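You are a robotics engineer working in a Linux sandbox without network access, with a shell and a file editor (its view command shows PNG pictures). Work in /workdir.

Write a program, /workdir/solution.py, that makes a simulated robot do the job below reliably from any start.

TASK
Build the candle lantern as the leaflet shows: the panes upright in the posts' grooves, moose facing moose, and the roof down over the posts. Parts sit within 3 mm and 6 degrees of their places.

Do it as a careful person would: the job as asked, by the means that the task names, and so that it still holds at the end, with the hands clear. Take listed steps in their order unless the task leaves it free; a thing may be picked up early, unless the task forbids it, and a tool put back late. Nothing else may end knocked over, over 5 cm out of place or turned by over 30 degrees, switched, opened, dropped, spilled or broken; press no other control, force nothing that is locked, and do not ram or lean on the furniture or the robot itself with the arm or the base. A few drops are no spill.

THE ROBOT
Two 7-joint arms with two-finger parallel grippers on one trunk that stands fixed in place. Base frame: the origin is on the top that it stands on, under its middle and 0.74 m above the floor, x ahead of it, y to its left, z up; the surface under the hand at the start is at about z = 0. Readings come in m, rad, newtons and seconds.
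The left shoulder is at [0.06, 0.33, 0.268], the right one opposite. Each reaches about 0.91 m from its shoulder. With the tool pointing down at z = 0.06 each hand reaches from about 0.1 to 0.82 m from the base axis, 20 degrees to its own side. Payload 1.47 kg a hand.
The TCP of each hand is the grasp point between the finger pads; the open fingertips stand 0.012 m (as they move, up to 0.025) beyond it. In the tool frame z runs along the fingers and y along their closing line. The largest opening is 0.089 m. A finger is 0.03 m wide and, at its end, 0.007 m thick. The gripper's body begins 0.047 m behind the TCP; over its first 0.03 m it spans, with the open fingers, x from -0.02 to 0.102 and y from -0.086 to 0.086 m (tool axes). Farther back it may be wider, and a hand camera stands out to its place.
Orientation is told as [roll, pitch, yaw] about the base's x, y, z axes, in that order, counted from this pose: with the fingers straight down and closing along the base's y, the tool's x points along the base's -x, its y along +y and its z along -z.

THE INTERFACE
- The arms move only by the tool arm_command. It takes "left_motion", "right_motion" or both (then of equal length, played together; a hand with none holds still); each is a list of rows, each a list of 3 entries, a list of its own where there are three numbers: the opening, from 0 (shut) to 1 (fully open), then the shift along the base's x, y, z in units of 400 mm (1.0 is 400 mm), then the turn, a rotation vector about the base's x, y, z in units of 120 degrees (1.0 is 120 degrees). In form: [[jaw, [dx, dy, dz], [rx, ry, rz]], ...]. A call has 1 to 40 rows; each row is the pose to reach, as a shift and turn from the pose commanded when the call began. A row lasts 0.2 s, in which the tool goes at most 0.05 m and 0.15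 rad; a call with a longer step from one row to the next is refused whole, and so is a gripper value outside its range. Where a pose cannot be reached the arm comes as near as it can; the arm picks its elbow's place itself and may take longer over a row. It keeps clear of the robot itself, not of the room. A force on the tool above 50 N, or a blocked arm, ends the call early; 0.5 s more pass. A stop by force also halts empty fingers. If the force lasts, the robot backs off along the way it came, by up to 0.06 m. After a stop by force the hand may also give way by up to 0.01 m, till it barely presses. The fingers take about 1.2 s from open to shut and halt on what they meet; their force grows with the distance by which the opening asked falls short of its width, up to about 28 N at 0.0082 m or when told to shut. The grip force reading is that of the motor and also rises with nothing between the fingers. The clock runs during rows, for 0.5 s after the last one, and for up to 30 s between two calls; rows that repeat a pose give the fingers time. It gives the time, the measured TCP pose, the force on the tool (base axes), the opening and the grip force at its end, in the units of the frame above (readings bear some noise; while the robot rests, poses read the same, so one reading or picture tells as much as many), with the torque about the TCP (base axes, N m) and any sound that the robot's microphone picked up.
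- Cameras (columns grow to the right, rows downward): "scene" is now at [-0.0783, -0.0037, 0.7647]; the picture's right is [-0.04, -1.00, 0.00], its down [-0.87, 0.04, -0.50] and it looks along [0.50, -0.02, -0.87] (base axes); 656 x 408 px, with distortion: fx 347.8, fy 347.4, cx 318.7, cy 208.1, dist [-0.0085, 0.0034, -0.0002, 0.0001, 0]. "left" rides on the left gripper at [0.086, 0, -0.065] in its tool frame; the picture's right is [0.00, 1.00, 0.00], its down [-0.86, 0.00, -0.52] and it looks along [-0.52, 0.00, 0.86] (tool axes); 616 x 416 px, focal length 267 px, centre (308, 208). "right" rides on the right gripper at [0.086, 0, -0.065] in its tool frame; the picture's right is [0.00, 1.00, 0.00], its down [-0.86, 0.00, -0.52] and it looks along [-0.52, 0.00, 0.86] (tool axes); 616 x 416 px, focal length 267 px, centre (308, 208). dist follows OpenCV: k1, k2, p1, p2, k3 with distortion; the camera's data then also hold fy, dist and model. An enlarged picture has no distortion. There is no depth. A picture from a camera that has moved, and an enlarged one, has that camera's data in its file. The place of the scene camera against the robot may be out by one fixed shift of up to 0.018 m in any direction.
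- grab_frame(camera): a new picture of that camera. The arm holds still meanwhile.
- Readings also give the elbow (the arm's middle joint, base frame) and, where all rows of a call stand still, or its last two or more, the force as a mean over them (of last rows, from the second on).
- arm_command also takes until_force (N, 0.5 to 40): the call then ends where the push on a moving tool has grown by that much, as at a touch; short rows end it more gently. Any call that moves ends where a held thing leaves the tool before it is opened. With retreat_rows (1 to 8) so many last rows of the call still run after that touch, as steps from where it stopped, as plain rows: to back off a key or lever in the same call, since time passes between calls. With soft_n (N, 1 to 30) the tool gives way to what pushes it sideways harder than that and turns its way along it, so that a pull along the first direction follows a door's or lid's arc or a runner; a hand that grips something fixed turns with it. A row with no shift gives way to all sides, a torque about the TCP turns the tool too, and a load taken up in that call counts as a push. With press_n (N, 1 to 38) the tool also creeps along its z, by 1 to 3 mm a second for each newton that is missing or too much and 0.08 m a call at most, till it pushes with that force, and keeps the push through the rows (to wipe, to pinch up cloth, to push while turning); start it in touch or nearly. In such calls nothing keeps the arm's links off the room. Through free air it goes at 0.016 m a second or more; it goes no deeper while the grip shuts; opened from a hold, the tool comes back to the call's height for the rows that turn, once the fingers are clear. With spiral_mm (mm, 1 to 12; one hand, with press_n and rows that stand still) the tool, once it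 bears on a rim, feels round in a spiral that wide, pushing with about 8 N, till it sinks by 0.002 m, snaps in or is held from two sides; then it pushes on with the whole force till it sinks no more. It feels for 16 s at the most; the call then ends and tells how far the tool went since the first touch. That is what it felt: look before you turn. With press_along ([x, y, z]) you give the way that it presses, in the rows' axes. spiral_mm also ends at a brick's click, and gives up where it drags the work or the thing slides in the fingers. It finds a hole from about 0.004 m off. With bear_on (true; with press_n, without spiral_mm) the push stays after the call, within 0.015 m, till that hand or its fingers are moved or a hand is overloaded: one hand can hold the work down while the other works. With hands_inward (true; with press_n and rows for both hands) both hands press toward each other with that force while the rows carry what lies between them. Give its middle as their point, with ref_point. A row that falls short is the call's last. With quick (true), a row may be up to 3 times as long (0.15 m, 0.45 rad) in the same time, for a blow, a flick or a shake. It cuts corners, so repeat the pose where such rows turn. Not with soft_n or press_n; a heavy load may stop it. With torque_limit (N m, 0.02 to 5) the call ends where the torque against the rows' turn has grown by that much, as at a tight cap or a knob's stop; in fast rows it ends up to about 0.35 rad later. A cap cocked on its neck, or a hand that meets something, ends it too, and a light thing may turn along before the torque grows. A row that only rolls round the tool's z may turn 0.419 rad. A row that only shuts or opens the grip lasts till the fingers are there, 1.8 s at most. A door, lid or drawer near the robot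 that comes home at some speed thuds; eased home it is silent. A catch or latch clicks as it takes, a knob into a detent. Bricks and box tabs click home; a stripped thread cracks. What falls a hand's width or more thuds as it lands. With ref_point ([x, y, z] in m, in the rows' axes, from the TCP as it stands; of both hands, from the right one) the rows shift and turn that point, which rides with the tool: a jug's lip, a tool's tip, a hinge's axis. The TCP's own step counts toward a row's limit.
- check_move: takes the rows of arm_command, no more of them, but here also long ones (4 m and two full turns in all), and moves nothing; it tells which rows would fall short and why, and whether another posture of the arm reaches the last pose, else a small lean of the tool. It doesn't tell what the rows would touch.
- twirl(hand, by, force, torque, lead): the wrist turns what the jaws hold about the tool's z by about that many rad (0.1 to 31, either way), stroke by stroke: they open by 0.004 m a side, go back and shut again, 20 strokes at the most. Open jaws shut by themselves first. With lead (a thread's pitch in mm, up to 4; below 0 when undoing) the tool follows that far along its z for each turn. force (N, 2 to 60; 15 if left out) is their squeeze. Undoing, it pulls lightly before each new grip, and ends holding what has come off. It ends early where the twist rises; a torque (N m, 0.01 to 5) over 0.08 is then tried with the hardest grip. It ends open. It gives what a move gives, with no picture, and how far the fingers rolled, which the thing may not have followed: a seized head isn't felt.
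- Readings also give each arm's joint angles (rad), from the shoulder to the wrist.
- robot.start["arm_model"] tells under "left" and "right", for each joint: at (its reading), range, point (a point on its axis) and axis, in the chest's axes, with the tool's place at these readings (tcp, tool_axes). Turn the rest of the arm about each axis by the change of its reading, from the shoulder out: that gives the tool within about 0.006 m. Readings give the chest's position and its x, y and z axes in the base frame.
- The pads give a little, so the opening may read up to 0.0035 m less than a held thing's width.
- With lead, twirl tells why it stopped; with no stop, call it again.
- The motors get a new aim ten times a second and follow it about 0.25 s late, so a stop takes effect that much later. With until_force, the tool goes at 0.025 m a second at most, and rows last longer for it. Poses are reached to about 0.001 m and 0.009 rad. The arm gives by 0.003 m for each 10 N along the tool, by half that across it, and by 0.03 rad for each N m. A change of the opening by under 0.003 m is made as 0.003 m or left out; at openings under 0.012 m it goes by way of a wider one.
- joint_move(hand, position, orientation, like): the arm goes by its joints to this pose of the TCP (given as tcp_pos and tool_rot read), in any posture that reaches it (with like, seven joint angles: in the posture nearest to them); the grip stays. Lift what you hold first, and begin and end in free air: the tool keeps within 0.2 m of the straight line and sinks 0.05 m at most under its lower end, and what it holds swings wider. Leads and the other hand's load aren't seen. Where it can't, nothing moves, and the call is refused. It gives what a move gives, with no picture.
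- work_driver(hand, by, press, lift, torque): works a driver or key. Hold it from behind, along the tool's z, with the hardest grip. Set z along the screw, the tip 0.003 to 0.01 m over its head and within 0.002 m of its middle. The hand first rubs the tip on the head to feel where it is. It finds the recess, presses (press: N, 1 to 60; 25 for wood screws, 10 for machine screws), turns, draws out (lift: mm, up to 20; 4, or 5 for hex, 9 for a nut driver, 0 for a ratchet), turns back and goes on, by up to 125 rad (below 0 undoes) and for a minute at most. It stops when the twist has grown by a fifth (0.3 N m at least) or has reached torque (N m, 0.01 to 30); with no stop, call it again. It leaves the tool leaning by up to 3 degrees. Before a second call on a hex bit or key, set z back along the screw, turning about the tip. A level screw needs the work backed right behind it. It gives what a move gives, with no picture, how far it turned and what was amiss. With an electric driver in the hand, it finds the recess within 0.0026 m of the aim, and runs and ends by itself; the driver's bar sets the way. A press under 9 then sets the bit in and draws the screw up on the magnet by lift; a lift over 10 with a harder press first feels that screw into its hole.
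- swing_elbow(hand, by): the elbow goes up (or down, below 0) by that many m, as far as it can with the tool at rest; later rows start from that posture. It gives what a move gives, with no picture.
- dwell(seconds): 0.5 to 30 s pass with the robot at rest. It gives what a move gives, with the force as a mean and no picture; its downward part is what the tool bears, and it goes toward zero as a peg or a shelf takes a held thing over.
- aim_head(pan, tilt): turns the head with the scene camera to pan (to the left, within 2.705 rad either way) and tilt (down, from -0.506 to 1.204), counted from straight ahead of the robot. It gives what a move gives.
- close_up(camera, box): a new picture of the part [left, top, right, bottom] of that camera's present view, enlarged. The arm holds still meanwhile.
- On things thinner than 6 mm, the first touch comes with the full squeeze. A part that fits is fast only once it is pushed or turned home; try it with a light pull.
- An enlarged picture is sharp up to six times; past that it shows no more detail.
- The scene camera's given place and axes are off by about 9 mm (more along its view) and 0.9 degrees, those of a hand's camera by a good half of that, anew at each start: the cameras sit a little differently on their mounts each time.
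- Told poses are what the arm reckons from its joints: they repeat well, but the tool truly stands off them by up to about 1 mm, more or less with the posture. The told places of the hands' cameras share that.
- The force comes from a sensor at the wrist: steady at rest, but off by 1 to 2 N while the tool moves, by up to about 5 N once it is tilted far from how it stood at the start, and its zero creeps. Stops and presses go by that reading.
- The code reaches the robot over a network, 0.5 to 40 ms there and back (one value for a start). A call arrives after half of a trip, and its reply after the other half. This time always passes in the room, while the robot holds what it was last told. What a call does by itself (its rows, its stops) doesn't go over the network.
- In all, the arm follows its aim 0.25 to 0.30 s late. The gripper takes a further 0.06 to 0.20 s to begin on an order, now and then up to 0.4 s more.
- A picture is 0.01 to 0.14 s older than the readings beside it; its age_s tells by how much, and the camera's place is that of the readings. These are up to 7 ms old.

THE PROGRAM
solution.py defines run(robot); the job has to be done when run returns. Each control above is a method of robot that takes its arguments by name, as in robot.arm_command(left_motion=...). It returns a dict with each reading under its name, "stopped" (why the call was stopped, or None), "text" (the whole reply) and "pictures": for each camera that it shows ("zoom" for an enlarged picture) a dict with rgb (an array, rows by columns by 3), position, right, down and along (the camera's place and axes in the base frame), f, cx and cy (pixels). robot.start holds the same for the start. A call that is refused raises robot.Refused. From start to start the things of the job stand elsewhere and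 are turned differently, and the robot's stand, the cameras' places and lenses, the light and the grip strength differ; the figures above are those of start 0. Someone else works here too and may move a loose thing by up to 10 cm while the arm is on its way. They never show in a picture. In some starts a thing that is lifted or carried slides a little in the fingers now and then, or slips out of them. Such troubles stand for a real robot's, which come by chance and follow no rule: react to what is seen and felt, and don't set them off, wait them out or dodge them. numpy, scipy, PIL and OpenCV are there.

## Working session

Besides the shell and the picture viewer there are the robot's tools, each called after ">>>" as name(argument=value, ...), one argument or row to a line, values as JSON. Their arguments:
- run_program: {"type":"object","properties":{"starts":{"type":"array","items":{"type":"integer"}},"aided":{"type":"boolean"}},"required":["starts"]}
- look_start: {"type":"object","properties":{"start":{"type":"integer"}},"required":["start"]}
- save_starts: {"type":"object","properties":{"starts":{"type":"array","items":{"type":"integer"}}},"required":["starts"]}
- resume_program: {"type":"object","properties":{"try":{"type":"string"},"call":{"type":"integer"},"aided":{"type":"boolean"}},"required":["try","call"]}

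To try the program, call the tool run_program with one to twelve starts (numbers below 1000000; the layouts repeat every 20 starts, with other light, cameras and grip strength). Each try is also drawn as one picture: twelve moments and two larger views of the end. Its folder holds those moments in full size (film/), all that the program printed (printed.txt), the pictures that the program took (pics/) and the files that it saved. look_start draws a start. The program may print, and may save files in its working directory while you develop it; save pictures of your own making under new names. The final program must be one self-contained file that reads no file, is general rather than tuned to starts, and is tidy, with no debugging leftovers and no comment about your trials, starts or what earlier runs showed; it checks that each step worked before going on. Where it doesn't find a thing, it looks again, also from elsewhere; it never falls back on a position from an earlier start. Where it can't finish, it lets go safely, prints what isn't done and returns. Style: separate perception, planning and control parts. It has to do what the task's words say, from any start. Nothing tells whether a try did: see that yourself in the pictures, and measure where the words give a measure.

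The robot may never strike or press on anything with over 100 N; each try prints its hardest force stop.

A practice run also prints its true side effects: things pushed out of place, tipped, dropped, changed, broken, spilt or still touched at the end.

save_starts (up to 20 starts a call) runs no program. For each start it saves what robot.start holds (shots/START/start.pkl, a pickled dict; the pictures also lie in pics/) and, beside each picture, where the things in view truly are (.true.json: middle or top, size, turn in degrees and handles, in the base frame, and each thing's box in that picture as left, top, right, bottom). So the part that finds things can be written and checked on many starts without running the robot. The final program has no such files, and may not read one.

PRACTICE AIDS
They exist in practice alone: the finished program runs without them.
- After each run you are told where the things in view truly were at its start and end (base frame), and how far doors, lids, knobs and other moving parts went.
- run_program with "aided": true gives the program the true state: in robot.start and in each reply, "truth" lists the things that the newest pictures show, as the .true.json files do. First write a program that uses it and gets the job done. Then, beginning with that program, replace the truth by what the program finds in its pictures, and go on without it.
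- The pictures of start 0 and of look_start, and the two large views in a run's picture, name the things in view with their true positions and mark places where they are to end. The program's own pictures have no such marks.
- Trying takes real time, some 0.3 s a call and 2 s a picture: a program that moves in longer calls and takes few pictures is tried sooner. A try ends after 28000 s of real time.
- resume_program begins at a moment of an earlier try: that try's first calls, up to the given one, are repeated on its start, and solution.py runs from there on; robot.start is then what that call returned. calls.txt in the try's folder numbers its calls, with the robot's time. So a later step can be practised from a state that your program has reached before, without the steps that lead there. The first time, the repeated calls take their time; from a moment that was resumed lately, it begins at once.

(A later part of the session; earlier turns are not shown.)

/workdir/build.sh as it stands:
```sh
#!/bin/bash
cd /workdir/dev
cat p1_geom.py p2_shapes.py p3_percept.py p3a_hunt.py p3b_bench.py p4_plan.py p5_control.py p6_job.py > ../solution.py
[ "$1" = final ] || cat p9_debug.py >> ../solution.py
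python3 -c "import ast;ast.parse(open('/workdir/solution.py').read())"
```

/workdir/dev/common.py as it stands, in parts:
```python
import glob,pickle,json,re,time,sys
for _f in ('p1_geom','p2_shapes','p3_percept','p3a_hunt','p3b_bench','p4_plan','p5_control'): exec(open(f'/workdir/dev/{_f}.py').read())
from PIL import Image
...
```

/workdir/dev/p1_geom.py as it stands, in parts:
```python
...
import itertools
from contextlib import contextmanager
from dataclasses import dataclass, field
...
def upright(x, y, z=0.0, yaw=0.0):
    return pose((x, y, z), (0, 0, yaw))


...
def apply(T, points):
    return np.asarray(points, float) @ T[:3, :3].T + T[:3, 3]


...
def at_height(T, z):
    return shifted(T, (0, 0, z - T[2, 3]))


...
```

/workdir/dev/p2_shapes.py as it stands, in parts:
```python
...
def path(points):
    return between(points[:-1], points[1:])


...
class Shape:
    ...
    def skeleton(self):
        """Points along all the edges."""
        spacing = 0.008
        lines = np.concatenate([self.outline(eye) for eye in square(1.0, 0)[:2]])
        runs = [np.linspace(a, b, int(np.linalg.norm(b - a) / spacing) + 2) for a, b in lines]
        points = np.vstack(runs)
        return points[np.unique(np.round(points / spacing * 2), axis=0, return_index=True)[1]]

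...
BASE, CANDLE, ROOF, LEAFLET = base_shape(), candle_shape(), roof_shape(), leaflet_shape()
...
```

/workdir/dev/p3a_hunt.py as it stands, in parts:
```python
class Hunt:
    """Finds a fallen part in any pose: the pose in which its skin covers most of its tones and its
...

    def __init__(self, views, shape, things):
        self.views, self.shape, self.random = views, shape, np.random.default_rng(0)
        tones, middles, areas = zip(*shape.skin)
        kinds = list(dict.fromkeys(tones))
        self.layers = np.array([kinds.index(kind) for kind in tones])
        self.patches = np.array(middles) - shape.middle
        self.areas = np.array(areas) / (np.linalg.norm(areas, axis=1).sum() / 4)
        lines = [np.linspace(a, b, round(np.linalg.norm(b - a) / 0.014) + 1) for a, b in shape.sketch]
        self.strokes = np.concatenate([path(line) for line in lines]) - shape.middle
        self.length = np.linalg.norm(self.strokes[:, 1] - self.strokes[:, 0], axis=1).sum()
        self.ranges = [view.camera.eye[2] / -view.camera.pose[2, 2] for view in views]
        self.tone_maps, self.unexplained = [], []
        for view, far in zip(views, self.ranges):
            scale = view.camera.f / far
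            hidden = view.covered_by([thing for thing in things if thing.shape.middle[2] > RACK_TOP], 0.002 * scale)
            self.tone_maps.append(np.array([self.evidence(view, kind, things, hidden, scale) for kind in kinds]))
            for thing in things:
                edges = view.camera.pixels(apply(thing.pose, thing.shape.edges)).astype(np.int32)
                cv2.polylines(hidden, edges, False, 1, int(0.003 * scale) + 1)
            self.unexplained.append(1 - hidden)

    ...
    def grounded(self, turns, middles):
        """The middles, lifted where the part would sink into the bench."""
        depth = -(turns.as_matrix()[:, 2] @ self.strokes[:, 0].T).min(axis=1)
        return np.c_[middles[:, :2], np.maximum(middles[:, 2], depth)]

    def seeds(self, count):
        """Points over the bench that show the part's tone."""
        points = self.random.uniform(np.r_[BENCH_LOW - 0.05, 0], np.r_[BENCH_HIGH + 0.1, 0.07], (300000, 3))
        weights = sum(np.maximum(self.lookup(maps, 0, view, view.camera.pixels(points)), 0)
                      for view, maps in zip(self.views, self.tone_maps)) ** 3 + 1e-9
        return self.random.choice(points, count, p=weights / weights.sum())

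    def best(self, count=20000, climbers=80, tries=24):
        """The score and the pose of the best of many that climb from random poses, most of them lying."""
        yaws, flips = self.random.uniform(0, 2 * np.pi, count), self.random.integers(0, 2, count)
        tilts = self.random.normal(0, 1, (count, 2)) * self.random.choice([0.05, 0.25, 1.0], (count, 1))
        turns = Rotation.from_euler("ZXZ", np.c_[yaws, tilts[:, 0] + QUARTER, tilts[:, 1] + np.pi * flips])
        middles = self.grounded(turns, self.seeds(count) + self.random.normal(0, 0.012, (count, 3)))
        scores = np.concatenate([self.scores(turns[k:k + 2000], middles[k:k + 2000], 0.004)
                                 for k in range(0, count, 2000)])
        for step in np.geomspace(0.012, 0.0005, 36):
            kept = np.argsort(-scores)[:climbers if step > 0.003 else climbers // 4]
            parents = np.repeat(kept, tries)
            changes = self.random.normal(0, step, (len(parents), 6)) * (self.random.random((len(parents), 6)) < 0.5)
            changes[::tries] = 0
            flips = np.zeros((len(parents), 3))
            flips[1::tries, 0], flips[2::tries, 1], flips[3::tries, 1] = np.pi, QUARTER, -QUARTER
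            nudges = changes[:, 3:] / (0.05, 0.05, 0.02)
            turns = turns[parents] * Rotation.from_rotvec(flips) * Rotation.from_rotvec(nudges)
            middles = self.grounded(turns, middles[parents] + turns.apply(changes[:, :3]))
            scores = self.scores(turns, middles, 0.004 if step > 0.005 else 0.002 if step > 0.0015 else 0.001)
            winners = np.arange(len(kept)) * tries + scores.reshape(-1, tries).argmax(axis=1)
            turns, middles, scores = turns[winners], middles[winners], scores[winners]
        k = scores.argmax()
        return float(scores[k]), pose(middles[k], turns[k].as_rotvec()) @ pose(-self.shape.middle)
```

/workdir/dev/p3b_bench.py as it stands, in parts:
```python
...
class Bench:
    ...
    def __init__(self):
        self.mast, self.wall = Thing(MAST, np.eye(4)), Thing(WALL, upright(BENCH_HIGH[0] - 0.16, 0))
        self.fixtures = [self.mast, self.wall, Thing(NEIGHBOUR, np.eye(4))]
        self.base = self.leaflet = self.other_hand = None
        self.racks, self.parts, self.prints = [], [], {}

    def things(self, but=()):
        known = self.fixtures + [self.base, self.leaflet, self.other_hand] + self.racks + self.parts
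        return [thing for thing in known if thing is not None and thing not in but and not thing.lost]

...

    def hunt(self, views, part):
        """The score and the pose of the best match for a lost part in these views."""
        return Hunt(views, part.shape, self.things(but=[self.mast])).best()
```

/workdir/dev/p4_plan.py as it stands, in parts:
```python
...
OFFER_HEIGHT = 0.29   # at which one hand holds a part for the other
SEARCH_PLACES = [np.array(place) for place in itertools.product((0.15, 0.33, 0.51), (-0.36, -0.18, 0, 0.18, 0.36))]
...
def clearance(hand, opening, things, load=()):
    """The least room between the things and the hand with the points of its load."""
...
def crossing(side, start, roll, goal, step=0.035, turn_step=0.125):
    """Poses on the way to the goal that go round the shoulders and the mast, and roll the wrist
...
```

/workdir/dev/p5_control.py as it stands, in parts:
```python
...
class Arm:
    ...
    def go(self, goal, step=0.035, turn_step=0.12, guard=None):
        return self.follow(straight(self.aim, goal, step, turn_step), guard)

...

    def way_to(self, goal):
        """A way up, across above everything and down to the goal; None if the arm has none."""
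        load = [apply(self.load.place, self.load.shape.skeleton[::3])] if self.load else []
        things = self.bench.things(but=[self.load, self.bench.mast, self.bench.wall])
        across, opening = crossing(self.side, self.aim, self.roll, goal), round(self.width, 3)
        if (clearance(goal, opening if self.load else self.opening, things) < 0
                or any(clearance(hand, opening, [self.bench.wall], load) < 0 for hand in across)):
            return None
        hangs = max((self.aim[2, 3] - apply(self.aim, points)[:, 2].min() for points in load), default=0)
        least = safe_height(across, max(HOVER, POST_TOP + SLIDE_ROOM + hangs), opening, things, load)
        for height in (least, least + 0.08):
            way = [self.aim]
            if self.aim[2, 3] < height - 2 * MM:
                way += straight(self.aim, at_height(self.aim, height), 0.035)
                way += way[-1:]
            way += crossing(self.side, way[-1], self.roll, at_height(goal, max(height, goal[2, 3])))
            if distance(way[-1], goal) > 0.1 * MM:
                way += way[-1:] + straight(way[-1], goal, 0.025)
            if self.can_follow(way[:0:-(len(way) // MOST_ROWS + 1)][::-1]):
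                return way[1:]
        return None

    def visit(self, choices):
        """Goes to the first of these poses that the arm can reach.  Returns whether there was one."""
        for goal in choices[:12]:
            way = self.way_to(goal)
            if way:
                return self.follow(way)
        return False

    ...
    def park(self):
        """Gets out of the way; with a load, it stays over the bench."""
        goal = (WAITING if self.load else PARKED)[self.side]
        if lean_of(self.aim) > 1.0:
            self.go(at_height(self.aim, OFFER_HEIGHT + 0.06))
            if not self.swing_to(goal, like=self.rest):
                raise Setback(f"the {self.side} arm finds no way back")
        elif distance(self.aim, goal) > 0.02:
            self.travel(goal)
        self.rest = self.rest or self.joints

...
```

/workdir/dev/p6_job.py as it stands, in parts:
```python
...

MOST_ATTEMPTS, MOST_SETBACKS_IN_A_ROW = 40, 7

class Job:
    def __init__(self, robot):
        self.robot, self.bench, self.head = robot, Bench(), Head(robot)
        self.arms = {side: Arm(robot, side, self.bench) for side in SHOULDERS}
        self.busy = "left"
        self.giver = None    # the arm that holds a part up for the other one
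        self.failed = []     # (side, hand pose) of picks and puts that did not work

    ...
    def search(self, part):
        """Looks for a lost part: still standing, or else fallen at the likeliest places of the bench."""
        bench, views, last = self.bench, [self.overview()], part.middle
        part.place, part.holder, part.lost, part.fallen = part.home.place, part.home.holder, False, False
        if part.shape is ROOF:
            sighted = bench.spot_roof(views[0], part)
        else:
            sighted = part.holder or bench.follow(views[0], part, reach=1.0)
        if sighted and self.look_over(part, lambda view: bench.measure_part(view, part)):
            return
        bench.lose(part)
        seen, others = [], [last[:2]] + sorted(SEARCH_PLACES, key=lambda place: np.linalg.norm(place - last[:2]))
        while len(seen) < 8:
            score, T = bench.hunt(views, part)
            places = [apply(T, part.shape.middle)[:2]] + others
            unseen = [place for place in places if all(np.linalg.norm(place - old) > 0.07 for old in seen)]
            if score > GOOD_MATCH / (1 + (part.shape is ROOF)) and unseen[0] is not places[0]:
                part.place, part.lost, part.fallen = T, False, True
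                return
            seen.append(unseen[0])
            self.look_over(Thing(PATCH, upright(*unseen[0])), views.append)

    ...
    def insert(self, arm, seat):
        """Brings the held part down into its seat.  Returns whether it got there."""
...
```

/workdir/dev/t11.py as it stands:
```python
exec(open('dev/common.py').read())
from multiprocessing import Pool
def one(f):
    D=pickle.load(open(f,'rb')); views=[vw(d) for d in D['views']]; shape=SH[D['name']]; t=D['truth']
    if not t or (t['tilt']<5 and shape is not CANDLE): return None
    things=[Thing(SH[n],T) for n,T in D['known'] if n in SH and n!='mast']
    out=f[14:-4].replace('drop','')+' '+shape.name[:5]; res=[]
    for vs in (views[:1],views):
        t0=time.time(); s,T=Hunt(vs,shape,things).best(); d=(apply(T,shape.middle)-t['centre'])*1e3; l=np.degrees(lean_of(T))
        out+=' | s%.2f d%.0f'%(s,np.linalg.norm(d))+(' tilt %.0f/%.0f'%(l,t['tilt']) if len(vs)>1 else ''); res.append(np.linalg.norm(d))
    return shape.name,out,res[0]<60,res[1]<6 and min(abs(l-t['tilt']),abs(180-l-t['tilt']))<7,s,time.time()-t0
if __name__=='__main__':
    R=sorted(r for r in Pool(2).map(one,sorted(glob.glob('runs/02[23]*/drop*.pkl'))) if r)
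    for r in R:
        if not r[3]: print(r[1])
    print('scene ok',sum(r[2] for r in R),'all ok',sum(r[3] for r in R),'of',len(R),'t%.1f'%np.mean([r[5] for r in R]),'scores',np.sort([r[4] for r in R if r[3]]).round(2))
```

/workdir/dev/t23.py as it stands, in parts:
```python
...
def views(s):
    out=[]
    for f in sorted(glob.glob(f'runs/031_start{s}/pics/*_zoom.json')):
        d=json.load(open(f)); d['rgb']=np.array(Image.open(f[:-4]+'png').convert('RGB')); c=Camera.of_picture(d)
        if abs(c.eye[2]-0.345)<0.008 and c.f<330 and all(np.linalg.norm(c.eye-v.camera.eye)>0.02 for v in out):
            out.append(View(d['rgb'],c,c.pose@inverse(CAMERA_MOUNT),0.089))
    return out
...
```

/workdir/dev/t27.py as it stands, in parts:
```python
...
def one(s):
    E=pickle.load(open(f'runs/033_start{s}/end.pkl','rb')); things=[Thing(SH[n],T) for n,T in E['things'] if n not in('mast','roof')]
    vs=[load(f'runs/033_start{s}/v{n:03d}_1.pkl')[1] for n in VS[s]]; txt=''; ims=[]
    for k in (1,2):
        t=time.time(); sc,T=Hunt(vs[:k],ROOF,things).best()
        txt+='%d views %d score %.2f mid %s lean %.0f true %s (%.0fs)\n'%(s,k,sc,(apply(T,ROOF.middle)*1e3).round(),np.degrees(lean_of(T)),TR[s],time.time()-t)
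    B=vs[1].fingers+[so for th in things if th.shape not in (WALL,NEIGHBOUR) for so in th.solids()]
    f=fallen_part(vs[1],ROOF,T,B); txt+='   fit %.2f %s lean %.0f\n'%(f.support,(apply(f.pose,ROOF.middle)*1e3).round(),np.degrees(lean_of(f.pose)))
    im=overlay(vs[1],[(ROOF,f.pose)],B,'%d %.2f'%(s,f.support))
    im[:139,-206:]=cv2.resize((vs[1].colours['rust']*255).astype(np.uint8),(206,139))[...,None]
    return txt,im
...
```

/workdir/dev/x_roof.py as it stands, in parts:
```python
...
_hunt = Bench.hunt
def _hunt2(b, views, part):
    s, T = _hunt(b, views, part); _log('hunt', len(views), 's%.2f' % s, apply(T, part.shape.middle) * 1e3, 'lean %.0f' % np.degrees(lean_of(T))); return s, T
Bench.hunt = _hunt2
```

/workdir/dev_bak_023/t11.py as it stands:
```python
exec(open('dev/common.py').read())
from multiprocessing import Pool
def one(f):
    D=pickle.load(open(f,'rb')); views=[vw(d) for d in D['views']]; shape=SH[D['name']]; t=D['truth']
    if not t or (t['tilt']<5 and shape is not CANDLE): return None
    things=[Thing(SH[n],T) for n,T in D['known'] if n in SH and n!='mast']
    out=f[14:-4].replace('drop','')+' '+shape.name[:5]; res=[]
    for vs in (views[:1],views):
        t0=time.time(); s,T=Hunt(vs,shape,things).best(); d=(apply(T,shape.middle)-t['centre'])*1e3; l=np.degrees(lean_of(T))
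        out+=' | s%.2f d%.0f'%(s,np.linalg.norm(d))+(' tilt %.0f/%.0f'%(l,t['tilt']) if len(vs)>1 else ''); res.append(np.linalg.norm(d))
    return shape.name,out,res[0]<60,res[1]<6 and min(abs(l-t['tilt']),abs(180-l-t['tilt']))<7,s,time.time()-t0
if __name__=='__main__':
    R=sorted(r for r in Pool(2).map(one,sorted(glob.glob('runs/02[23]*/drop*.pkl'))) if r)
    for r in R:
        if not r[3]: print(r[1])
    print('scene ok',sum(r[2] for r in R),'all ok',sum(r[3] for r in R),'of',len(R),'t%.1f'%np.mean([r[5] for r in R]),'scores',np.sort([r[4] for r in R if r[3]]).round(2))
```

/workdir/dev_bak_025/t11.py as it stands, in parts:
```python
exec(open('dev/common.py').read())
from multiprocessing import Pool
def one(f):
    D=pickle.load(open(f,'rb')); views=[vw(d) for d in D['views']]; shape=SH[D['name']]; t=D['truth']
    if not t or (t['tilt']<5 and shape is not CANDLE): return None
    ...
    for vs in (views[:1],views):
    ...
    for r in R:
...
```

```bash
cd /workdir; cp -r dev dev_bak_034 2>/dev/null; python3 - <<'E'
import sys; sys.path.insert(0,'/workdir'); from ed import *
sub('p1_geom.py','from contextlib import contextmanager','from contextlib import contextmanager, suppress')
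cut('p5_control.py','    def way_to(self, goal):','        hangs = max(','''    def surroundings(self):
        """The things that the hand passes over, and the points of its load."""
        load = [apply(self.load.place, self.load.shape.skeleton[::3])] if self.load else []
        return self.bench.things(but=[self.load, self.bench.mast, self.bench.wall]), load

    def has_room_at(self, goal):
        (things, load), opening = self.surroundings(), round(self.width, 3)
        return min(clearance(goal, opening if self.load else self.opening, things),
                   clearance(goal, opening, [self.bench.wall], load)) >= 0

    def way_to(self, goal):
        """A way up, across above everything and down to the goal; None if the arm has none."""
        (things, load), opening = self.surroundings(), round(self.width, 3)
        across = crossing(self.side, self.aim, self.roll, goal)
        if any(clearance(hand, opening, [self.bench.wall], load) < 0 for hand in across):
            return None
''')
sub('p5_control.py','        for goal in choices[:12]:\n            way = self.way_to(goal)','        for goal in itertools.islice(filter(self.has_room_at, choices), 12):\n            way = self.way_to(goal)',
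'''            self.go(at_height(self.aim, OFFER_HEIGHT + 0.06))
''','''            with suppress(FallsShort):
                self.go(at_height(self.aim, OFFER_HEIGHT + 0.06))
''')
sub('p3a_hunt.py','''    def __init__(self, views, shape, things):
        self.views, self.shape, self.random = views, shape, np.random.default_rng(0)''','''    def __init__(self, views, shape, things, random):
        self.views, self.shape, self.random = views, shape, random''',
'''    def best(self, count=20000, climbers=80, tries=24):
        """The score and the pose of the best of many that climb from random poses, most of them lying."""''',
'''    def best(self, hint, count=20000, climbers=80, tries=24):
        """The score and the pose of the best of many that climb from the hint and from random poses,
        most of them lying."""''',
'''        middles = self.grounded(turns, self.seeds(count) + self.random.normal(0, 0.012, (count, 3)))
''','''        turns = Rotation.concatenate([Rotation.from_matrix(hint[None, :3, :3]), turns[1:]])
        middles = self.seeds(count) + self.random.normal(0, 0.012, (count, 3))
        middles[0] = apply(hint, self.shape.middle)
        middles = self.grounded(turns, middles)
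''')
sub('p3b_bench.py','''    def hunt(self, views, part):
        """The score and the pose of the best match for a lost part in these views."""
        return Hunt(views, part.shape, self.things(but=[self.mast])).best()''','''    def hunt(self, views, part, hint):
        """The score and the pose of the best match for a lost part in these views."""
        return Hunt(views, part.shape, self.things(but=[self.mast]), self.random).best(hint)''',
'''        self.racks, self.parts, self.prints = [], [], {}
''','''        self.racks, self.parts, self.prints = [], [], {}
        self.random = np.random.default_rng(0)
''')
sub('p6_job.py','MOST_ATTEMPTS, MOST_SETBACKS_IN_A_ROW = 40, 7','MOST_ATTEMPTS, MOST_SETBACKS_IN_A_ROW = 60, 12',
'''        seen, others = [], [last[:2]] + sorted(SEARCH_PLACES, key=lambda place: np.linalg.norm(place - last[:2]))
        while len(seen) < 8:
            score, T = bench.hunt(views, part)
''','''        others = [last[:2]] + sorted(SEARCH_PLACES, key=lambda place: np.linalg.norm(place - last[:2]))
        seen, T = [], part.pose
        while len(seen) < 8:
            score, T = bench.hunt(views, part, T)
''')
E
grep -n "way_to\|hunt(" dev/p*.py dev/x_*.py
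sed -i 's/def _hunt2(b, views, part):/def _hunt2(b, views, part, hint):/; s/_hunt(b, views, part)/_hunt(b, views, part, hint)/' dev/x_roof.py dev/x_inject.py
grep -n "hunt" dev/x_*.py; cat dev/common.py | head -30
```

```text
dev/p3b_bench.py:176:    def hunt(self, views, part, hint):
dev/p5_control.py:126:    def way_to(self, goal):
dev/p5_control.py:149:            way = self.way_to(goal)
dev/p6_job.py:128:            score, T = bench.hunt(views, part, T)
dev/x_inject.py:37:    s, T = _hunt(b, views, part); _log('hunt', len(views), 's%.2f' % s, apply(T, part.shape.middle) * 1e3, 'lean %.0f' % np.degrees(lean_of(T)))
dev/x_roof.py:46:    s, T = _hunt(b, views, part); _log('hunt', len(views), 's%.2f' % s, apply(T, part.shape.middle) * 1e3, 'lean %.0f' % np.degrees(lean_of(T))); return s, T
dev/x_inject.py:35:_hunt = Bench.hunt
dev/x_inject.py:36:def _hunt2(b, views, part, hint):
dev/x_inject.py:37:    s, T = _hunt(b, views, part, hint); _log('hunt', len(views), 's%.2f' % s, apply(T, part.shape.middle) * 1e3, 'lean %.0f' % np.degrees(lean_of(T)))
dev/x_inject.py:38:    _pickle.dump(dict(views=[dict(rgb=v.rgb.astype(np.uint8), cam=(v.camera.pose, v.camera.f, v.camera.centre, v.camera.size), hand=v.hand, opening=v.opening) for v in views], known=[(t.shape.name, t.pose) for t in b.things()], name=part.shape.name, pose=T, score=s), open('hunt%03d.pkl' % _CALLS[0], 'wb'))
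dev/x_inject.py:40:Bench.hunt = _hunt2
dev/x_roof.py:44:_hunt = Bench.hunt
dev/x_roof.py:45:def _hunt2(b, views, part, hint):
dev/x_roof.py:46:    s, T = _hunt(b, views, part, hint); _log('hunt', len(views), 's%.2f' % s, apply(T, part.shape.middle) * 1e3, 'lean %.0f' % np.degrees(lean_of(T))); return s, T
dev/x_roof.py:47:Bench.hunt = _hunt2
import glob,pickle,json,re,time,sys
for _f in ('p1_geom','p2_shapes','p3_percept','p3a_hunt','p3b_bench','p4_plan','p5_control'): exec(open(f'/workdir/dev/{_f}.py').read())
from PIL import Image
np.set_printoptions(suppress=True,precision=3,linewidth=200)
def overlay(view,items,blockers=(),text=''):
    im=view.rgb.astype(np.uint8).copy()
    for shape,T in items:
        P,N=visible_edges(view.camera,shape,T,blockers,2000)
        if not len(P): continue
        uv=view.camera.pixels(apply(T,P)); off,found=view.nearest_edges(uv,N,1.5)
        for (u,v),f in zip(np.rint(uv).astype(int),found): im[v:v+1,u:u+1]=(0,255,255) if f else (0,0,255)
    cv2.putText(im,text,(4,14),0,.45,(255,255,255),1)
    return im
def sheet(ims,out,cols=3):
    ims=[np.pad(i[:416,:656],((0,416-min(416,i.shape[0])),(0,0),(0,0)))[:,:616] if i.shape[1]>=616 else i for i in ims]
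    while len(ims)%cols: ims.append(ims[0]*0)
    Image.fromarray(np.vstack([np.hstack(ims[i:i+cols]) for i in range(0,len(ims),cols)])).save(out)
def truth_of(S):
    return json.load(open(f'/workdir/shots/{S%20}/pics/000_scene.true.json'))['things']
def load(f):
    D=pickle.load(open(f,'rb')); v=View(D['rgb'],Camera(*D['cam']),D['hand'],D['opening']); return D,v
SH={s.name:s for s in (BASE,CANDLE,ROOF,LEAFLET,PLAIN_POST,MOOSE,PINE,POST_RACK,PANE_RACK,MAST,NEIGHBOUR)}
def vw(d): return View(d['rgb'],Camera(*d['cam']),d.get('hand'),d.get('opening',0))
def wire(view,items,text=''):
    im=view.rgb.astype(np.uint8).copy()
    for shape,T,col in items:
        for a,b in view.camera.pixels(apply(T,shape.outline(apply(inverse(T),view.camera.eye)))): cv2.line(im,tuple(np.rint(a).astype(int)),tuple(np.rint(b).astype(int)),col,1)
        cv2.circle(im,tuple(np.rint(view.camera.pixels(T[:3,3])).astype(int)),4,col,-1)
    cv2.putText(im,text,(4,14),0,.45,(255,255,255),1); return im
```

```bash
cd /workdir; python3 - <<'E'
s=open('dev/t11.py').read()
s=s.replace("res=[]\n","res=[]; rng=np.random.default_rng(0); T=upright(2,2)\n").replace("Hunt(vs,shape,things).best()","Hunt(vs,shape,things,rng).best(T)")
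open('dev/t11.py','w').write(s)
s=open('dev/t27.py').read()
s=s.replace("txt=''; ims=[]","txt=''; ims=[]; rng=np.random.default_rng(0); T=upright(2,2)").replace("Hunt(vs[:k],ROOF,things).best()","Hunt(vs[:k],ROOF,things,rng).best(T)")
open('dev/t27.py','w').write(s)
E
time python3 dev/t11.py; time python3 dev/t27.py
```

```text
20/0 post | s0.53 d663 | s0.22 d13 tilt 27/26
23/1 post | s0.76 d17 | s0.52 d11 tilt 74/117
26/0 post | s0.62 d11 | s0.76 d8 tilt 96/90
26/3 post | s0.81 d22 | s0.78 d6 tilt 86/100
29/0 post | s0.81 d15 | s0.83 d8 tilt 84/100
29/1 post | s0.93 d53 | s0.82 d16 tilt 95/100
scene ok 39 all ok 44 of 50 t4.2 scores [0.5  0.52 0.59 0.61 0.65 0.65 0.66 0.67 0.68 0.69 0.71 0.71 0.72 0.73 0.74 0.74 0.75 0.75 0.76 0.76 0.77 0.78 0.79 0.8  0.8  0.86 0.87 0.87 0.88 0.91 0.92 0.94 0.94 0.96 0.97 0.98 1.02 1.15 1.17
 1.27 1.29 1.33 1.36 1.5 ]
0 views 1 score 0.36 mid [ 261. -350.   65.] lean 105 true (242, -353, 33, 132) (5s)
0 views 2 score 0.48 mid [ 244. -354.   37.] lean 129 true (242, -353, 33, 132) (8s)
   fit 0.79 [ 240. -356.   39.] lean 133
2 views 1 score 0.91 mid [342.  64.  75.] lean 51 true (371, 97, 33, 132) (5s)
2 views 2 score 0.93 mid [370.  96.  35.] lean 131 true (371, 97, 33, 132) (8s)
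   fit 0.77 [371.  95.  37.] lean 131
4 views 1 score 0.99 mid [282.  99.  85.] lean 54 true (289, 141, 56, 126) (5s)
4 views 2 score 0.75 mid [289. 138.  58.] lean 125 true (289, 141, 56, 126) (7s)
   fit 0.76 [287. 138.  58.] lean 126
5 views 1 score 0.09 mid [482. -12.  37.] lean 147 true (504, 20, 58, 98) (5s)
5 views 2 score 0.23 mid [504.  24.  72.] lean 102 true (504, 20, 58, 98) (8s)
   fit 0.74 [502.  21.  66.] lean 101
13 views 1 score 1.13 mid [  75. -187.   83.] lean 52 true (120, -199, 33, 132) (5s)
13 views 2 score 0.95 mid [ 118. -200.   36.] lean 131 true (120, -199, 33, 132) (8s)
   fit 0.81 [ 118. -200.   35.] lean 132
16 views 1 score 0.39 mid [516. 249.  37.] lean 145 true (513, 249, 34, 143) (5s)
16 views 2 score 0.26 mid [518. 250.  37.] lean 146 true (513, 249, 34, 143) (8s)
   fit 0.63 [516. 251.  33.] lean 144

real	2m34.551s
user	4m45.595s
sys	0m1.042s

real	0m40.721s
user	1m15.770s
sys	0m1.304s
```

```bash
cd /workdir; ./build.sh; echo "_SEED = 2; _MODES=['rack','lantern','lantern']" >> solution.py; cat dev/x_roof.py >> solution.py; python3 -c "import ast;ast.parse(open('solution.py').read())"; python3 -m pyflakes solution.py 2>/dev/null | head
```

```text
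(no output)
```

>>> run_program(
  starts=[7,13,4,6,1,16],
  aided=true,
)

```text
start 7: the program ran to its end; ended at 1306 s after 810 calls; force stops 0; side effects: none; picture: runs/035_start7/film.png
truly, at the start (base frame, m): lantern base middle [0.179, 0.084, 0.017], turned -49.0 degrees; pillar candle middle [0.375, -0.077, 0.03], turned 78.0 degrees; grooved post middle [0.288, 0.336, 0.075], turned -118.0 degrees; grooved post middle [0.341, 0.308, 0.075], turned -28.0 degrees; grooved post middle [0.26, 0.283, 0.075], turned -28.0 degrees; grooved post middle [0.313, 0.255, 0.075], turned 152.0 degrees; moose pane middle [0.27, -0.185, 0.062], turned -82.0 degrees; pine pane middle [0.283, -0.284, 0.062], turned -82.0 degrees; moose pane middle [0.338, -0.276, 0.062], turned -82.0 degrees; pine pane middle [0.325, -0.177, 0.062], turned -82.0 degrees; copper roof middle [0.055, -0.145, 0.035], turned -116.0 degrees; lantern leaflet middle [0.549, 0.052, 0.133], turned -88.0 degrees; post block middle [0.301, 0.296, 0.012], turned -118.0 degrees; pane block middle [0.304, -0.23, 0.012], turned -82.0 degrees; end plate middle [0.351, 0.552, 0.071], turned -90.0 degrees; filter pad middle [0.351, 0.587, 0.071], turned -90.0 degrees
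truly, at the end (base frame, m): lantern base middle [0.179, 0.084, 0.017], turned -49.0 degrees; pillar candle middle [0.179, 0.084, 0.052], turned -32.0 degrees; grooved post middle [0.174, 0.019, 0.073], turned -138.0 degrees; grooved post middle [0.244, 0.079, 0.073], turned -49.0 degrees; grooved post middle [0.114, 0.088, 0.073], turned 131.0 degrees; pine pane middle [0.144, 0.053, 0.078], turned -49.0 degrees; moose pane middle [0.209, 0.049, 0.078], turned 41.0 degrees; copper roof middle [0.179, 0.084, 0.16], turned -139.0 degrees; end plate middle [0.351, 0.552, 0.071], turned -90.0 degrees; filter pad middle [0.351, 0.587, 0.071], turned -90.0 degrees; hollow frame middle [0.351, 0.622, 0.071], turned -90.0 degrees; filter pad middle [0.351, 0.657, 0.071], turned -90.0 degrees; waffle plate middle [0.351, 0.692, 0.071], turned 90.0 degrees; filter pad middle [0.351, 0.727, 0.071], turned -90.0 degrees; pressure gauge middle [0.176, 0.69, 0.021], turned -90.0 degrees; slotted block middle [0.351, 0.64, 0.015], turned -90.0 degrees
Setback: the pine pane slipped out of the fingers
Setback: INJECTED drop on rack
  search: found [ 188. -212.   46.] lean 10 TRUE ([187.0, -212.0, 49.0], 10)
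Setback: INJECTED drop on lantern
  search: fallen [292. 185.  35.] lean 132 TRUE ([295.0, 187.0, 33.0], 132)
  search: fallen [392.  47.  68.] lean 49 TRUE ([422.0, 74.0, 33.0], 132)
Setback: the roof is not where it was seen
  search: fallen [391.  47.  69.] lean 50 TRUE ([422.0, 74.0, 33.0], 132)
Setback: the roof is not where it was seen
  search: fallen [392.  48.  68.] lean 49 TRUE ([422.0, 74.0, 33.0], 132)
Setback: the roof is not where it was seen
  search: fallen [392.  47.  68.] lean 49 TRUE ([422.0, 74.0, 33.0], 132)
Setback: the roof is not where it was seen
  search: fallen [391.  47.  69.] lean 50 TRUE ([422.0, 74.0, 33.0], 132)
  search: fallen [345.   6.  68.] lean 49 TRUE ([374.0, 32.0, 33.0], 132)
  search: fallen [339.  18.  35.] lean 131 TRUE ([341.0, 18.0, 33.0], 132)
  search: fallen [388.  48.  69.] lean 50 TRUE ([418.0, 75.0, 33.0], 132)
Setback: the roof is not where it was seen
  search: fallen [389.  49.  68.] lean 49 TRUE ([418.0, 75.0, 33.0], 132)
Setback: the roof is not where it was seen
  search: fallen [387.  48.  68.] lean 49 TRUE ([418.0, 75.0, 33.0], 132)
Setback: the roof is not where it was seen
  search: fallen [416.  73.  35.] lean 131 TRUE ([418.0, 75.0, 33.0], 132)
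  search: found [ 481. -312.   32.] lean 0 TRUE ([481.0, -312.0, 35.0], 0)
Setback: INJECTED drop on lantern
  search: found [198. 146. 159.] lean 8 TRUE ([199.0, 147.0, 163.0], 9)
The lantern is built.
real 1828s, 795 calls

start 13: the program ran to its end; ended at 1589 s after 922 calls; force stops 0; side effects: none; picture: runs/035_start13/film.png
truly, at the start (base frame, m): lantern base middle [0.289, 0.033, 0.017], turned -99.0 degrees; pillar candle middle [0.255, 0.171, 0.03], turned 113.0 degrees; grooved post middle [0.275, 0.337, 0.075], turned -75.0 degrees; grooved post middle [0.332, 0.353, 0.075], turned 15.0 degrees; grooved post middle [0.291, 0.279, 0.075], turned 15.0 degrees; grooved post middle [0.348, 0.295, 0.075], turned -165.0 degrees; moose pane middle [0.332, -0.161, 0.062], turned -101.0 degrees; pine pane middle [0.312, -0.259, 0.062], turned -101.0 degrees; moose pane middle [0.367, -0.27, 0.062], turned -101.0 degrees; pine pane middle [0.387, -0.172, 0.062], turned -101.0 degrees; copper roof middle [0.114, -0.134, 0.035], turned -67.0 degrees; lantern leaflet middle [0.561, 0.025, 0.133], turned -81.0 degrees; pane block middle [0.35, -0.215, 0.012], turned -101.0 degrees; post block middle [0.311, 0.316, 0.012], turned -75.0 degrees; end plate middle [0.401, 0.552, 0.071], turned -90.0 degrees
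truly, at the end (base frame, m): lantern base middle [0.289, 0.034, 0.017], turned -98.0 degrees; pillar candle middle [0.289, 0.034, 0.052], turned 135.0 degrees; grooved post middle [0.328, -0.018, 0.073], turned -98.0 degrees; grooved post middle [0.341, 0.073, 0.073], turned -9.0 degrees; grooved post middle [0.25, 0.086, 0.073], turned 81.0 degrees; grooved post middle [0.236, -0.005, 0.073], turned 171.0 degrees; moose pane middle [0.334, 0.028, 0.078], turned 82.0 degrees; pine pane middle [0.295, 0.08, 0.078], turned -8.0 degrees; moose pane middle [0.244, 0.041, 0.078], turned -99.0 degrees; pine pane middle [0.282, -0.012, 0.078], turned 171.0 degrees; copper roof middle [0.588, -0.36, 0.033], turned 154.0 degrees; end plate middle [0.401, 0.552, 0.071], turned -90.0 degrees; filter pad middle [0.401, 0.587, 0.071], turned -90.0 degrees; hollow frame middle [0.401, 0.622, 0.071], turned -90.0 degrees; filter pad middle [0.401, 0.657, 0.071], turned -90.0 degrees; pressure gauge middle [0.226, 0.69, 0.021], turned -90.0 degrees
Setback: INJECTED drop on rack
  search: found [ 240. -263.   48.] lean 10 TRUE ([240.0, -263.0, 50.0], 10)
Setback: INJECTED drop on lantern
  search: fallen [430. -41.  36.] lean 131 TRUE ([431.0, -39.0, 33.0], 132)
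  search: found [ 200. -106.   32.] lean 0 TRUE ([200.0, -106.0, 35.0], 0)
Setback: INJECTED drop on lantern
  search: fallen [ 229. -233.   37.] lean 132 TRUE ([231.0, -232.0, 33.0], 132)
  search: fallen [ 467. -205.   35.] lean 131 TRUE ([468.0, -204.0, 33.0], 132)
  search: fallen [ 555. -344.   69.] lean 48 TRUE ([591.0, -361.0, 33.0], 132)
Setback: no way to reach the roof
  search: fallen [ 589. -359.   35.] lean 131 TRUE ([591.0, -361.0, 33.0], 132)
  search: fallen [ 562. -412.   39.] lean 131 TRUE ([565.0, -412.0, 33.0], 132)
Setback: no way to reach the roof
  search: fallen [ 562. -410.   35.] lean 132 TRUE ([565.0, -412.0, 33.0], 132)
  search: fallen [ 539. -439.   35.] lean 132 TRUE ([542.0, -441.0, 33.0], 132)
  search: fallen [ 525. -396.   37.] lean 132 TRUE ([527.0, -397.0, 33.0], 132)
Setback: no way to reach the roof
  search: fallen [ 526. -395.   36.] lean 132 TRUE ([527.0, -397.0, 33.0], 132)
  search: fallen [  49. -101.   35.] lean 132 TRUE ([47.0, -99.0, 33.0], 132)
  search: fallen [  43. -159.   36.] lean 131 TRUE ([41.0, -158.0, 33.0], 132)
  search: fallen [ 469. -205.   36.] lean 132 TRUE ([470.0, -202.0, 33.0], 132)
  search: fallen [ 586. -360.   38.] lean 131 TRUE ([588.0, -360.0, 33.0], 132)
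Setback: no way to reach the roof
  search: fallen [ 553. -343.   69.] lean 49 TRUE ([588.0, -360.0, 33.0], 132)
Setback: no way to reach the roof
  search: fallen [ 553. -344.   70.] lean 49 TRUE ([588.0, -360.0, 33.0], 132)
Setback: no way to reach the roof
  search: fallen [ 553. -344.   68.] lean 49 TRUE ([588.0, -360.0, 33.0], 132)
Setback: no way to reach the roof
  search: fallen [ 552. -343.   68.] lean 48 TRUE ([588.0, -360.0, 33.0], 132)
Setback: no way to reach the roof
  search: fallen [ 553. -343.   69.] lean 49 TRUE ([588.0, -360.0, 33.0], 132)
Setback: no way to reach the roof
  search: fallen [ 554. -344.   68.] lean 48 TRUE ([588.0, -360.0, 33.0], 132)
Setback: no way to reach the roof
Not done: roof
real 2150s, 900 calls

start 4: the program ran to its end; ended at 1334 s after 796 calls; force stops 0; side effects: none; picture: runs/035_start4/film.png
truly, at the start (base frame, m): lantern base middle [0.358, 0.018, 0.017], turned 1.0 degrees; pillar candle middle [0.202, 0.049, 0.03], turned 129.0 degrees; grooved post middle [0.301, 0.231, 0.075], turned -120.0 degrees; grooved post middle [0.353, 0.2, 0.075], turned -30.0 degrees; grooved post middle [0.271, 0.179, 0.075], turned -30.0 degrees; grooved post middle [0.323, 0.149, 0.075], turned 150.0 degrees; moose pane middle [0.394, -0.197, 0.062], turned -93.0 degrees; pine pane middle [0.389, -0.296, 0.062], turned -93.0 degrees; moose pane middle [0.444, -0.299, 0.062], turned -93.0 degrees; pine pane middle [0.45, -0.2, 0.062], turned -93.0 degrees; copper roof middle [0.128, -0.174, 0.035], turned -35.0 degrees; lantern leaflet middle [0.561, 0.122, 0.133], turned -91.0 degrees; pane block middle [0.419, -0.248, 0.012], turned -93.0 degrees; post block middle [0.312, 0.19, 0.012],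 turned -120.0 degrees
truly, at the end (base frame, m): lantern base middle [0.358, 0.018, 0.017], turned 1.0 degrees; pillar candle middle [0.358, 0.018, 0.052], turned 145.0 degrees; grooved post middle [0.313, -0.03, 0.073], turned -179.0 degrees; grooved post middle [0.403, 0.065, 0.073], turned 3.0 degrees; grooved post middle [0.405, -0.027, 0.073], turned -89.0 degrees; grooved post middle [0.311, 0.063, 0.073], turned 91.0 degrees; moose pane middle [0.405, 0.018, 0.078], turned -89.0 degrees; pine pane middle [0.36, -0.028, 0.078], turned 2.0 degrees; moose pane middle [0.312, 0.016, 0.078], turned -89.0 degrees; pine pane middle [0.357, 0.063, 0.078], turned 1.0 degrees; copper roof middle [0.096, 0.239, 0.033], turned -180.0 degrees; filter pad middle [0.401, 0.537, 0.071], turned -90.0 degrees; hollow frame middle [0.401, 0.572, 0.071], turned -90.0 degrees; end plate middle [0.401, 0.502, 0.071], turned -90.0 degrees; filter pad middle [0.401, 0.607, 0.071], turned -90.0 degrees; pressure gauge middle [0.226, 0.64, 0.021], turned -90.0 degrees
Setback: INJECTED drop on rack
  search: fallen [ 340. -158.   48.] lean 9 TRUE ([341.0, -157.0, 50.0], 11)
Setback: the roof slipped out of the fingers
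  search: found [ 319. -145.   46.] lean 10 TRUE ([319.0, -144.0, 48.0], 10)
Setback: INJECTED drop on lantern
  search: fallen [247. 157.  52.] lean 110 TRUE ([248.0, 160.0, 51.0], 110)
  search: fallen [162. 192.  68.] lean 47 TRUE ([157.0, 231.0, 33.0], 132)
Setback: the roof is not where it was seen
  search: fallen [162. 192.  68.] lean 48 TRUE ([157.0, 231.0, 33.0], 132)
Setback: the roof is not where it was seen
  search: fallen [162. 192.  68.] lean 48 TRUE ([157.0, 231.0, 33.0], 132)
Setback: the roof is not where it was seen
  search: fallen [162. 193.  68.] lean 48 TRUE ([157.0, 231.0, 33.0], 132)
  search: fallen [160. 194.  68.] lean 48 TRUE ([156.0, 233.0, 33.0], 132)
  search: fallen [157. 202.  68.] lean 48 TRUE ([150.0, 240.0, 33.0], 132)
  search: fallen [156. 206.  68.] lean 48 TRUE ([148.0, 244.0, 33.0], 132)
  search: fallen [ 96. 201.  67.] lean 48 TRUE ([96.0, 239.0, 33.0], 132)
Setback: no way to reach the roof
  search: fallen [ 97. 238.  35.] lean 131 TRUE ([96.0, 239.0, 33.0], 132)
Setback: no way to reach the roof
  search: fallen [ 96. 237.  35.] lean 132 TRUE ([96.0, 239.0, 33.0], 132)
Setback: no way to reach the roof
  search: fallen [ 96. 200.  67.] lean 48 TRUE ([96.0, 239.0, 33.0], 132)
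Setback: no way to reach the roof
  search: fallen [ 96. 200.  67.] lean 48 TRUE ([96.0, 239.0, 33.0], 132)
Setback: no way to reach the roof
  search: fallen [ 96. 237.  35.] lean 131 TRUE ([96.0, 239.0, 33.0], 132)
Setback: no way to reach the roof
  search: fallen [ 96. 200.  67.] lean 48 TRUE ([96.0, 239.0, 33.0], 132)
Setback: no way to reach the roof
Not done: roof
real 1891s, 779 calls

start 6: the program ran to its end; ended at 981 s after 651 calls; force stops 0; side effects: none; picture: runs/035_start6/film.png
truly, at the start (base frame, m): lantern base middle [0.382, 0.052, 0.017], turned 65.0 degrees; pillar candle middle [0.235, 0.155, 0.03], turned -72.0 degrees; grooved post middle [0.346, 0.315, 0.075], turned -71.0 degrees; grooved post middle [0.403, 0.334, 0.075], turned 19.0 degrees; grooved post middle [0.365, 0.258, 0.075], turned 19.0 degrees; grooved post middle [0.422, 0.277, 0.075], turned -161.0 degrees; moose pane middle [0.379, -0.184, 0.062], turned -109.0 degrees; pine pane middle [0.346, -0.279, 0.062], turned -109.0 degrees; moose pane middle [0.399, -0.297, 0.062], turned -109.0 degrees; pine pane middle [0.432, -0.202, 0.062], turned -109.0 degrees; copper roof middle [0.115, -0.183, 0.035], turned -71.0 degrees; lantern leaflet middle [0.591, 0.082, 0.133], turned -92.0 degrees; pane block middle [0.389, -0.241, 0.012], turned -109.0 degrees; post block middle [0.384, 0.296, 0.012], turned -71.0 degrees
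truly, at the end (base frame, m): lantern base middle [0.383, 0.052, 0.017], turned 65.0 degrees; pillar candle middle [0.383, 0.052, 0.052], turned -67.0 degrees; grooved post middle [0.321, 0.03, 0.073], turned 155.0 degrees; grooved post middle [0.36, 0.113, 0.073], turned 65.0 degrees; grooved post middle [0.444, 0.075, 0.073], turned -25.0 degrees; grooved post middle [0.405, -0.009, 0.073], turned -115.0 degrees; moose pane middle [0.424, 0.033, 0.078], turned -115.0 degrees; pine pane middle [0.363, 0.01, 0.078], turned 155.0 degrees; moose pane middle [0.341, 0.072, 0.078], turned -115.0 degrees; pine pane middle [0.401, 0.094, 0.078], turned 155.0 degrees; copper roof middle [0.237, -0.144, 0.033], turned 119.0 degrees; end plate middle [0.401, 0.552, 0.071], turned -90.0 degrees; filter pad middle [0.401, 0.587, 0.071], turned -90.0 degrees; hollow frame middle [0.401, 0.622, 0.071], turned -90.0 degrees; filter pad middle [0.401, 0.657, 0.071], turned -90.0 degrees; pressure gauge middle [0.226, 0.69, 0.021], turned -90.0 degrees
Setback: INJECTED drop on rack
  search: found [340. 216.  47.] lean 10 TRUE ([339.0, 215.0, 49.0], 10)
Setback: INJECTED drop on lantern
  search: found [430.  46. 164.] lean 9 TRUE ([430.0, 46.0, 166.0], 9)
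Setback: INJECTED drop on lantern
  search: fallen [ 302. -138.   36.] lean 132 TRUE ([305.0, -138.0, 33.0], 132)
  search: fallen [ 277. -218.   67.] lean 48 TRUE ([297.0, -251.0, 33.0], 132)
  search: fallen [ 217. -110.   68.] lean 49 TRUE ([237.0, -144.0, 33.0], 132)
Setback: no way to reach the roof
  search: fallen [ 217. -110.   68.] lean 49 TRUE ([237.0, -144.0, 33.0], 132)
Setback: no way to reach the roof
  search: fallen [ 217. -110.   68.] lean 49 TRUE ([237.0, -144.0, 33.0], 132)
Setback: no way to reach the roof
  search: fallen [ 217. -110.   68.] lean 49 TRUE ([237.0, -144.0, 33.0], 132)
Setback: no way to reach the roof
  search: fallen [ 217. -110.   68.] lean 48 TRUE ([237.0, -144.0, 33.0], 132)
Setback: no way to reach the roof
  search: fallen [ 218. -110.   67.] lean 49 TRUE ([237.0, -144.0, 33.0], 132)
Setback: no way to reach the roof
  search: fallen [ 217. -110.   68.] lean 49 TRUE ([237.0, -144.0, 33.0], 132)
Setback: no way to reach the roof
  search: fallen [ 217. -110.   68.] lean 48 TRUE ([237.0, -144.0, 33.0], 132)
Setback: no way to reach the roof
  search: fallen [ 217. -110.   68.] lean 49 TRUE ([237.0, -144.0, 33.0], 132)
Setback: no way to reach the roof
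  search: fallen [ 217. -110.   67.] lean 49 TRUE ([237.0, -144.0, 33.0], 132)
Setback: no way to reach the roof
Not done: roof
real 1486s, 637 calls

start 1: the program ran to its end; ended at 1226 s after 737 calls; force stops 0; side effects: cl roof was dropped, not set down; picture: runs/035_start1/film.png
truly, at the start (base frame, m): lantern base middle [0.36, 0.036, 0.017], turned 91.0 degrees; pillar candle middle [0.486, 0.109, 0.03], turned 21.0 degrees; grooved post middle [0.401, 0.284, 0.075], turned -103.0 degrees; grooved post middle [0.459, 0.271, 0.075], turned -13.0 degrees; grooved post middle [0.387, 0.226, 0.075], turned -13.0 degrees; grooved post middle [0.446, 0.212, 0.075], turned 167.0 degrees; moose pane middle [0.401, -0.244, 0.062], turned -63.0 degrees; pine pane middle [0.445, -0.333, 0.062], turned -63.0 degrees; moose pane middle [0.495, -0.308, 0.062], turned -63.0 degrees; pine pane middle [0.451, -0.219, 0.062], turned -63.0 degrees; copper roof middle [0.128, -0.127, 0.035], turned 9.0 degrees; pane block middle [0.448, -0.276, 0.012], turned -63.0 degrees; post block middle [0.423, 0.248, 0.012], turned -103.0 degrees; lantern leaflet middle [0.641, 0.07, 0.133], turned -95.0 degrees; end plate middle [0.451, 0.502, 0.071], turned -90.0 degrees
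truly, at the end (base frame, m): lantern base middle [0.359, 0.035, 0.017], turned 91.0 degrees; pillar candle middle [0.359, 0.035, 0.052], turned 53.0 degrees; grooved post middle [0.312, 0.081, 0.073], turned 91.0 degrees; grooved post middle [0.314, -0.011, 0.073], turned -179.0 degrees; grooved post middle [0.404, 0.082, 0.073], turned -1.0 degrees; grooved post middle [0.407, -0.01, 0.073], turned -89.0 degrees; moose pane middle [0.406, 0.036, 0.078], turned -88.0 degrees; pine pane middle [0.359, -0.01, 0.078], turned 0.0 degrees; moose pane middle [0.313, 0.034, 0.078], turned 91.0 degrees; pine pane middle [0.357, 0.081, 0.078], turned 1.0 degrees; copper roof middle [0.155, 0.234, 0.033], turned 99.0 degrees; filter pad middle [0.451, 0.537, 0.071], turned -90.0 degrees; hollow frame middle [0.451, 0.572, 0.071], turned -90.0 degrees; end plate middle [0.451, 0.502, 0.071], turned -90.0 degrees; filter pad middle [0.451, 0.607, 0.071], turned -90.0 degrees; waffle plate middle [0.451, 0.642, 0.071], turned 90.0 degrees
Setback: INJECTED drop on rack
  search: found [ 433. -215.   52.] lean 9 TRUE ([431.0, -215.0, 54.0], 9)
Setback: INJECTED drop on lantern
  search: fallen [515.  18.  36.] lean 132 TRUE ([515.0, 20.0, 33.0], 132)
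  search: fallen [ 299. -286.   35.] lean 132 TRUE ([300.0, -288.0, 33.0], 132)
  search: found [ 250. -200.   32.] lean 0 TRUE ([250.0, -200.0, 35.0], 0)
Setback: INJECTED drop on lantern
  search: fallen [491. 117.  39.] lean 143 TRUE ([492.0, 117.0, 34.0], 144)
  search: fallen [490. 115.  37.] lean 142 TRUE ([491.0, 115.0, 34.0], 143)
  search: fallen [489. 116.  37.] lean 142 TRUE ([491.0, 115.0, 34.0], 143)
  search: fallen [500.  25.  68.] lean 49 TRUE ([509.0, 65.0, 33.0], 132)
Setback: the roof is not where it was seen
  search: fallen [498.  26.  69.] lean 50 TRUE ([509.0, 65.0, 33.0], 132)
Setback: the roof is not where it was seen
  search: fallen [508.  62.  35.] lean 132 TRUE ([509.0, 65.0, 33.0], 132)
Setback: no way to reach the roof
  search: fallen [508.  62.  36.] lean 131 TRUE ([509.0, 65.0, 33.0], 132)
  search: fallen [161. 195.  68.] lean 48 TRUE ([155.0, 234.0, 33.0], 132)
Setback: no way to reach the roof
  search: fallen [162. 195.  68.] lean 49 TRUE ([155.0, 234.0, 33.0], 132)
Setback: no way to reach the roof
  search: fallen [162. 195.  68.] lean 49 TRUE ([155.0, 234.0, 33.0], 132)
Setback: no way to reach the roof
  search: fallen [156. 232.  36.] lean 131 TRUE ([155.0, 234.0, 33.0], 132)
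Setback: no way to reach the roof
  search: fallen [162. 195.  68.] lean 49 TRUE ([155.0, 234.0, 33.0], 132)
Setback: no way to reach the roof
  search: fallen [162. 195.  68.] lean 48 TRUE ([155.0, 234.0, 33.0], 132)
Setback: no way to reach the roof
  search: fallen [162. 195.  68.] lean 49 TRUE ([155.0, 234.0, 33.0], 132)
Setback: no way to reach the roof
Not done: roof
real 1747s, 719 calls

start 16: the program ran to its end; ended at 557 s after 426 calls; force stops 0; side effects: none; picture: runs/035_start16/film.png
truly, at the start (base frame, m): lantern base middle [0.391, 0.047, 0.017], turned -55.0 degrees; pillar candle middle [0.301, -0.094, 0.03], turned 116.0 degrees; grooved post middle [0.207, 0.236, 0.075], turned -80.0 degrees; grooved post middle [0.266, 0.247, 0.075], turned 10.0 degrees; grooved post middle [0.218, 0.177, 0.075], turned 10.0 degrees; grooved post middle [0.277, 0.188, 0.075], turned -170.0 degrees; moose pane middle [0.444, -0.218, 0.062], turned -107.0 degrees; pine pane middle [0.415, -0.314, 0.062], turned -107.0 degrees; moose pane middle [0.469, -0.33, 0.062], turned -107.0 degrees; pine pane middle [0.497, -0.234, 0.062], turned -107.0 degrees; copper roof middle [0.211, -0.262, 0.035], turned 19.0 degrees; pane block middle [0.456, -0.274, 0.012], turned -107.0 degrees; post block middle [0.242, 0.212, 0.012], turned -80.0 degrees; lantern leaflet middle [0.653, 0.002, 0.133], turned -89.0 degrees
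truly, at the end (base frame, m): lantern base middle [0.392, 0.047, 0.017], turned -55.0 degrees; pillar candle middle [0.392, 0.048, 0.052], turned 135.0 degrees; grooved post middle [0.328, 0.059, 0.073], turned 125.0 degrees; grooved post middle [0.456, 0.036, 0.073], turned -55.0 degrees; grooved post middle [0.403, 0.112, 0.073], turned 35.0 degrees; grooved post middle [0.381, -0.017, 0.073], turned -145.0 degrees; moose pane middle [0.366, 0.085, 0.078], turned -145.0 degrees; pine pane middle [0.354, 0.021, 0.078], turned -54.0 degrees; moose pane middle [0.419, 0.01, 0.078], turned -145.0 degrees; pine pane middle [0.43, 0.074, 0.078], turned -54.0 degrees; copper roof middle [0.392, 0.047, 0.16], turned -145.0 degrees; pressure gauge middle [0.276, 0.64, 0.021], turned -90.0 degrees; filter pad middle [0.451, 0.537, 0.071], turned -90.0 degrees; hollow frame middle [0.451, 0.572, 0.071], turned -90.0 degrees; end plate middle [0.451, 0.502, 0.071], turned -90.0 degrees; filter pad middle [0.451, 0.607, 0.071], turned -90.0 degrees
Setback: INJECTED drop on rack
  search: found [ 339. -199.   44.] lean 11 TRUE ([338.0, -199.0, 46.0], 11)
Setback: INJECTED drop on lantern
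  search: found [397. -10. 162.] lean 9 TRUE ([396.0, -11.0, 165.0], 10)
Setback: INJECTED drop on lantern
  search: found [445.  32. 164.] lean 10 TRUE ([444.0, 32.0, 165.0], 10)
The lantern is built.
real 804s, 423 calls
```

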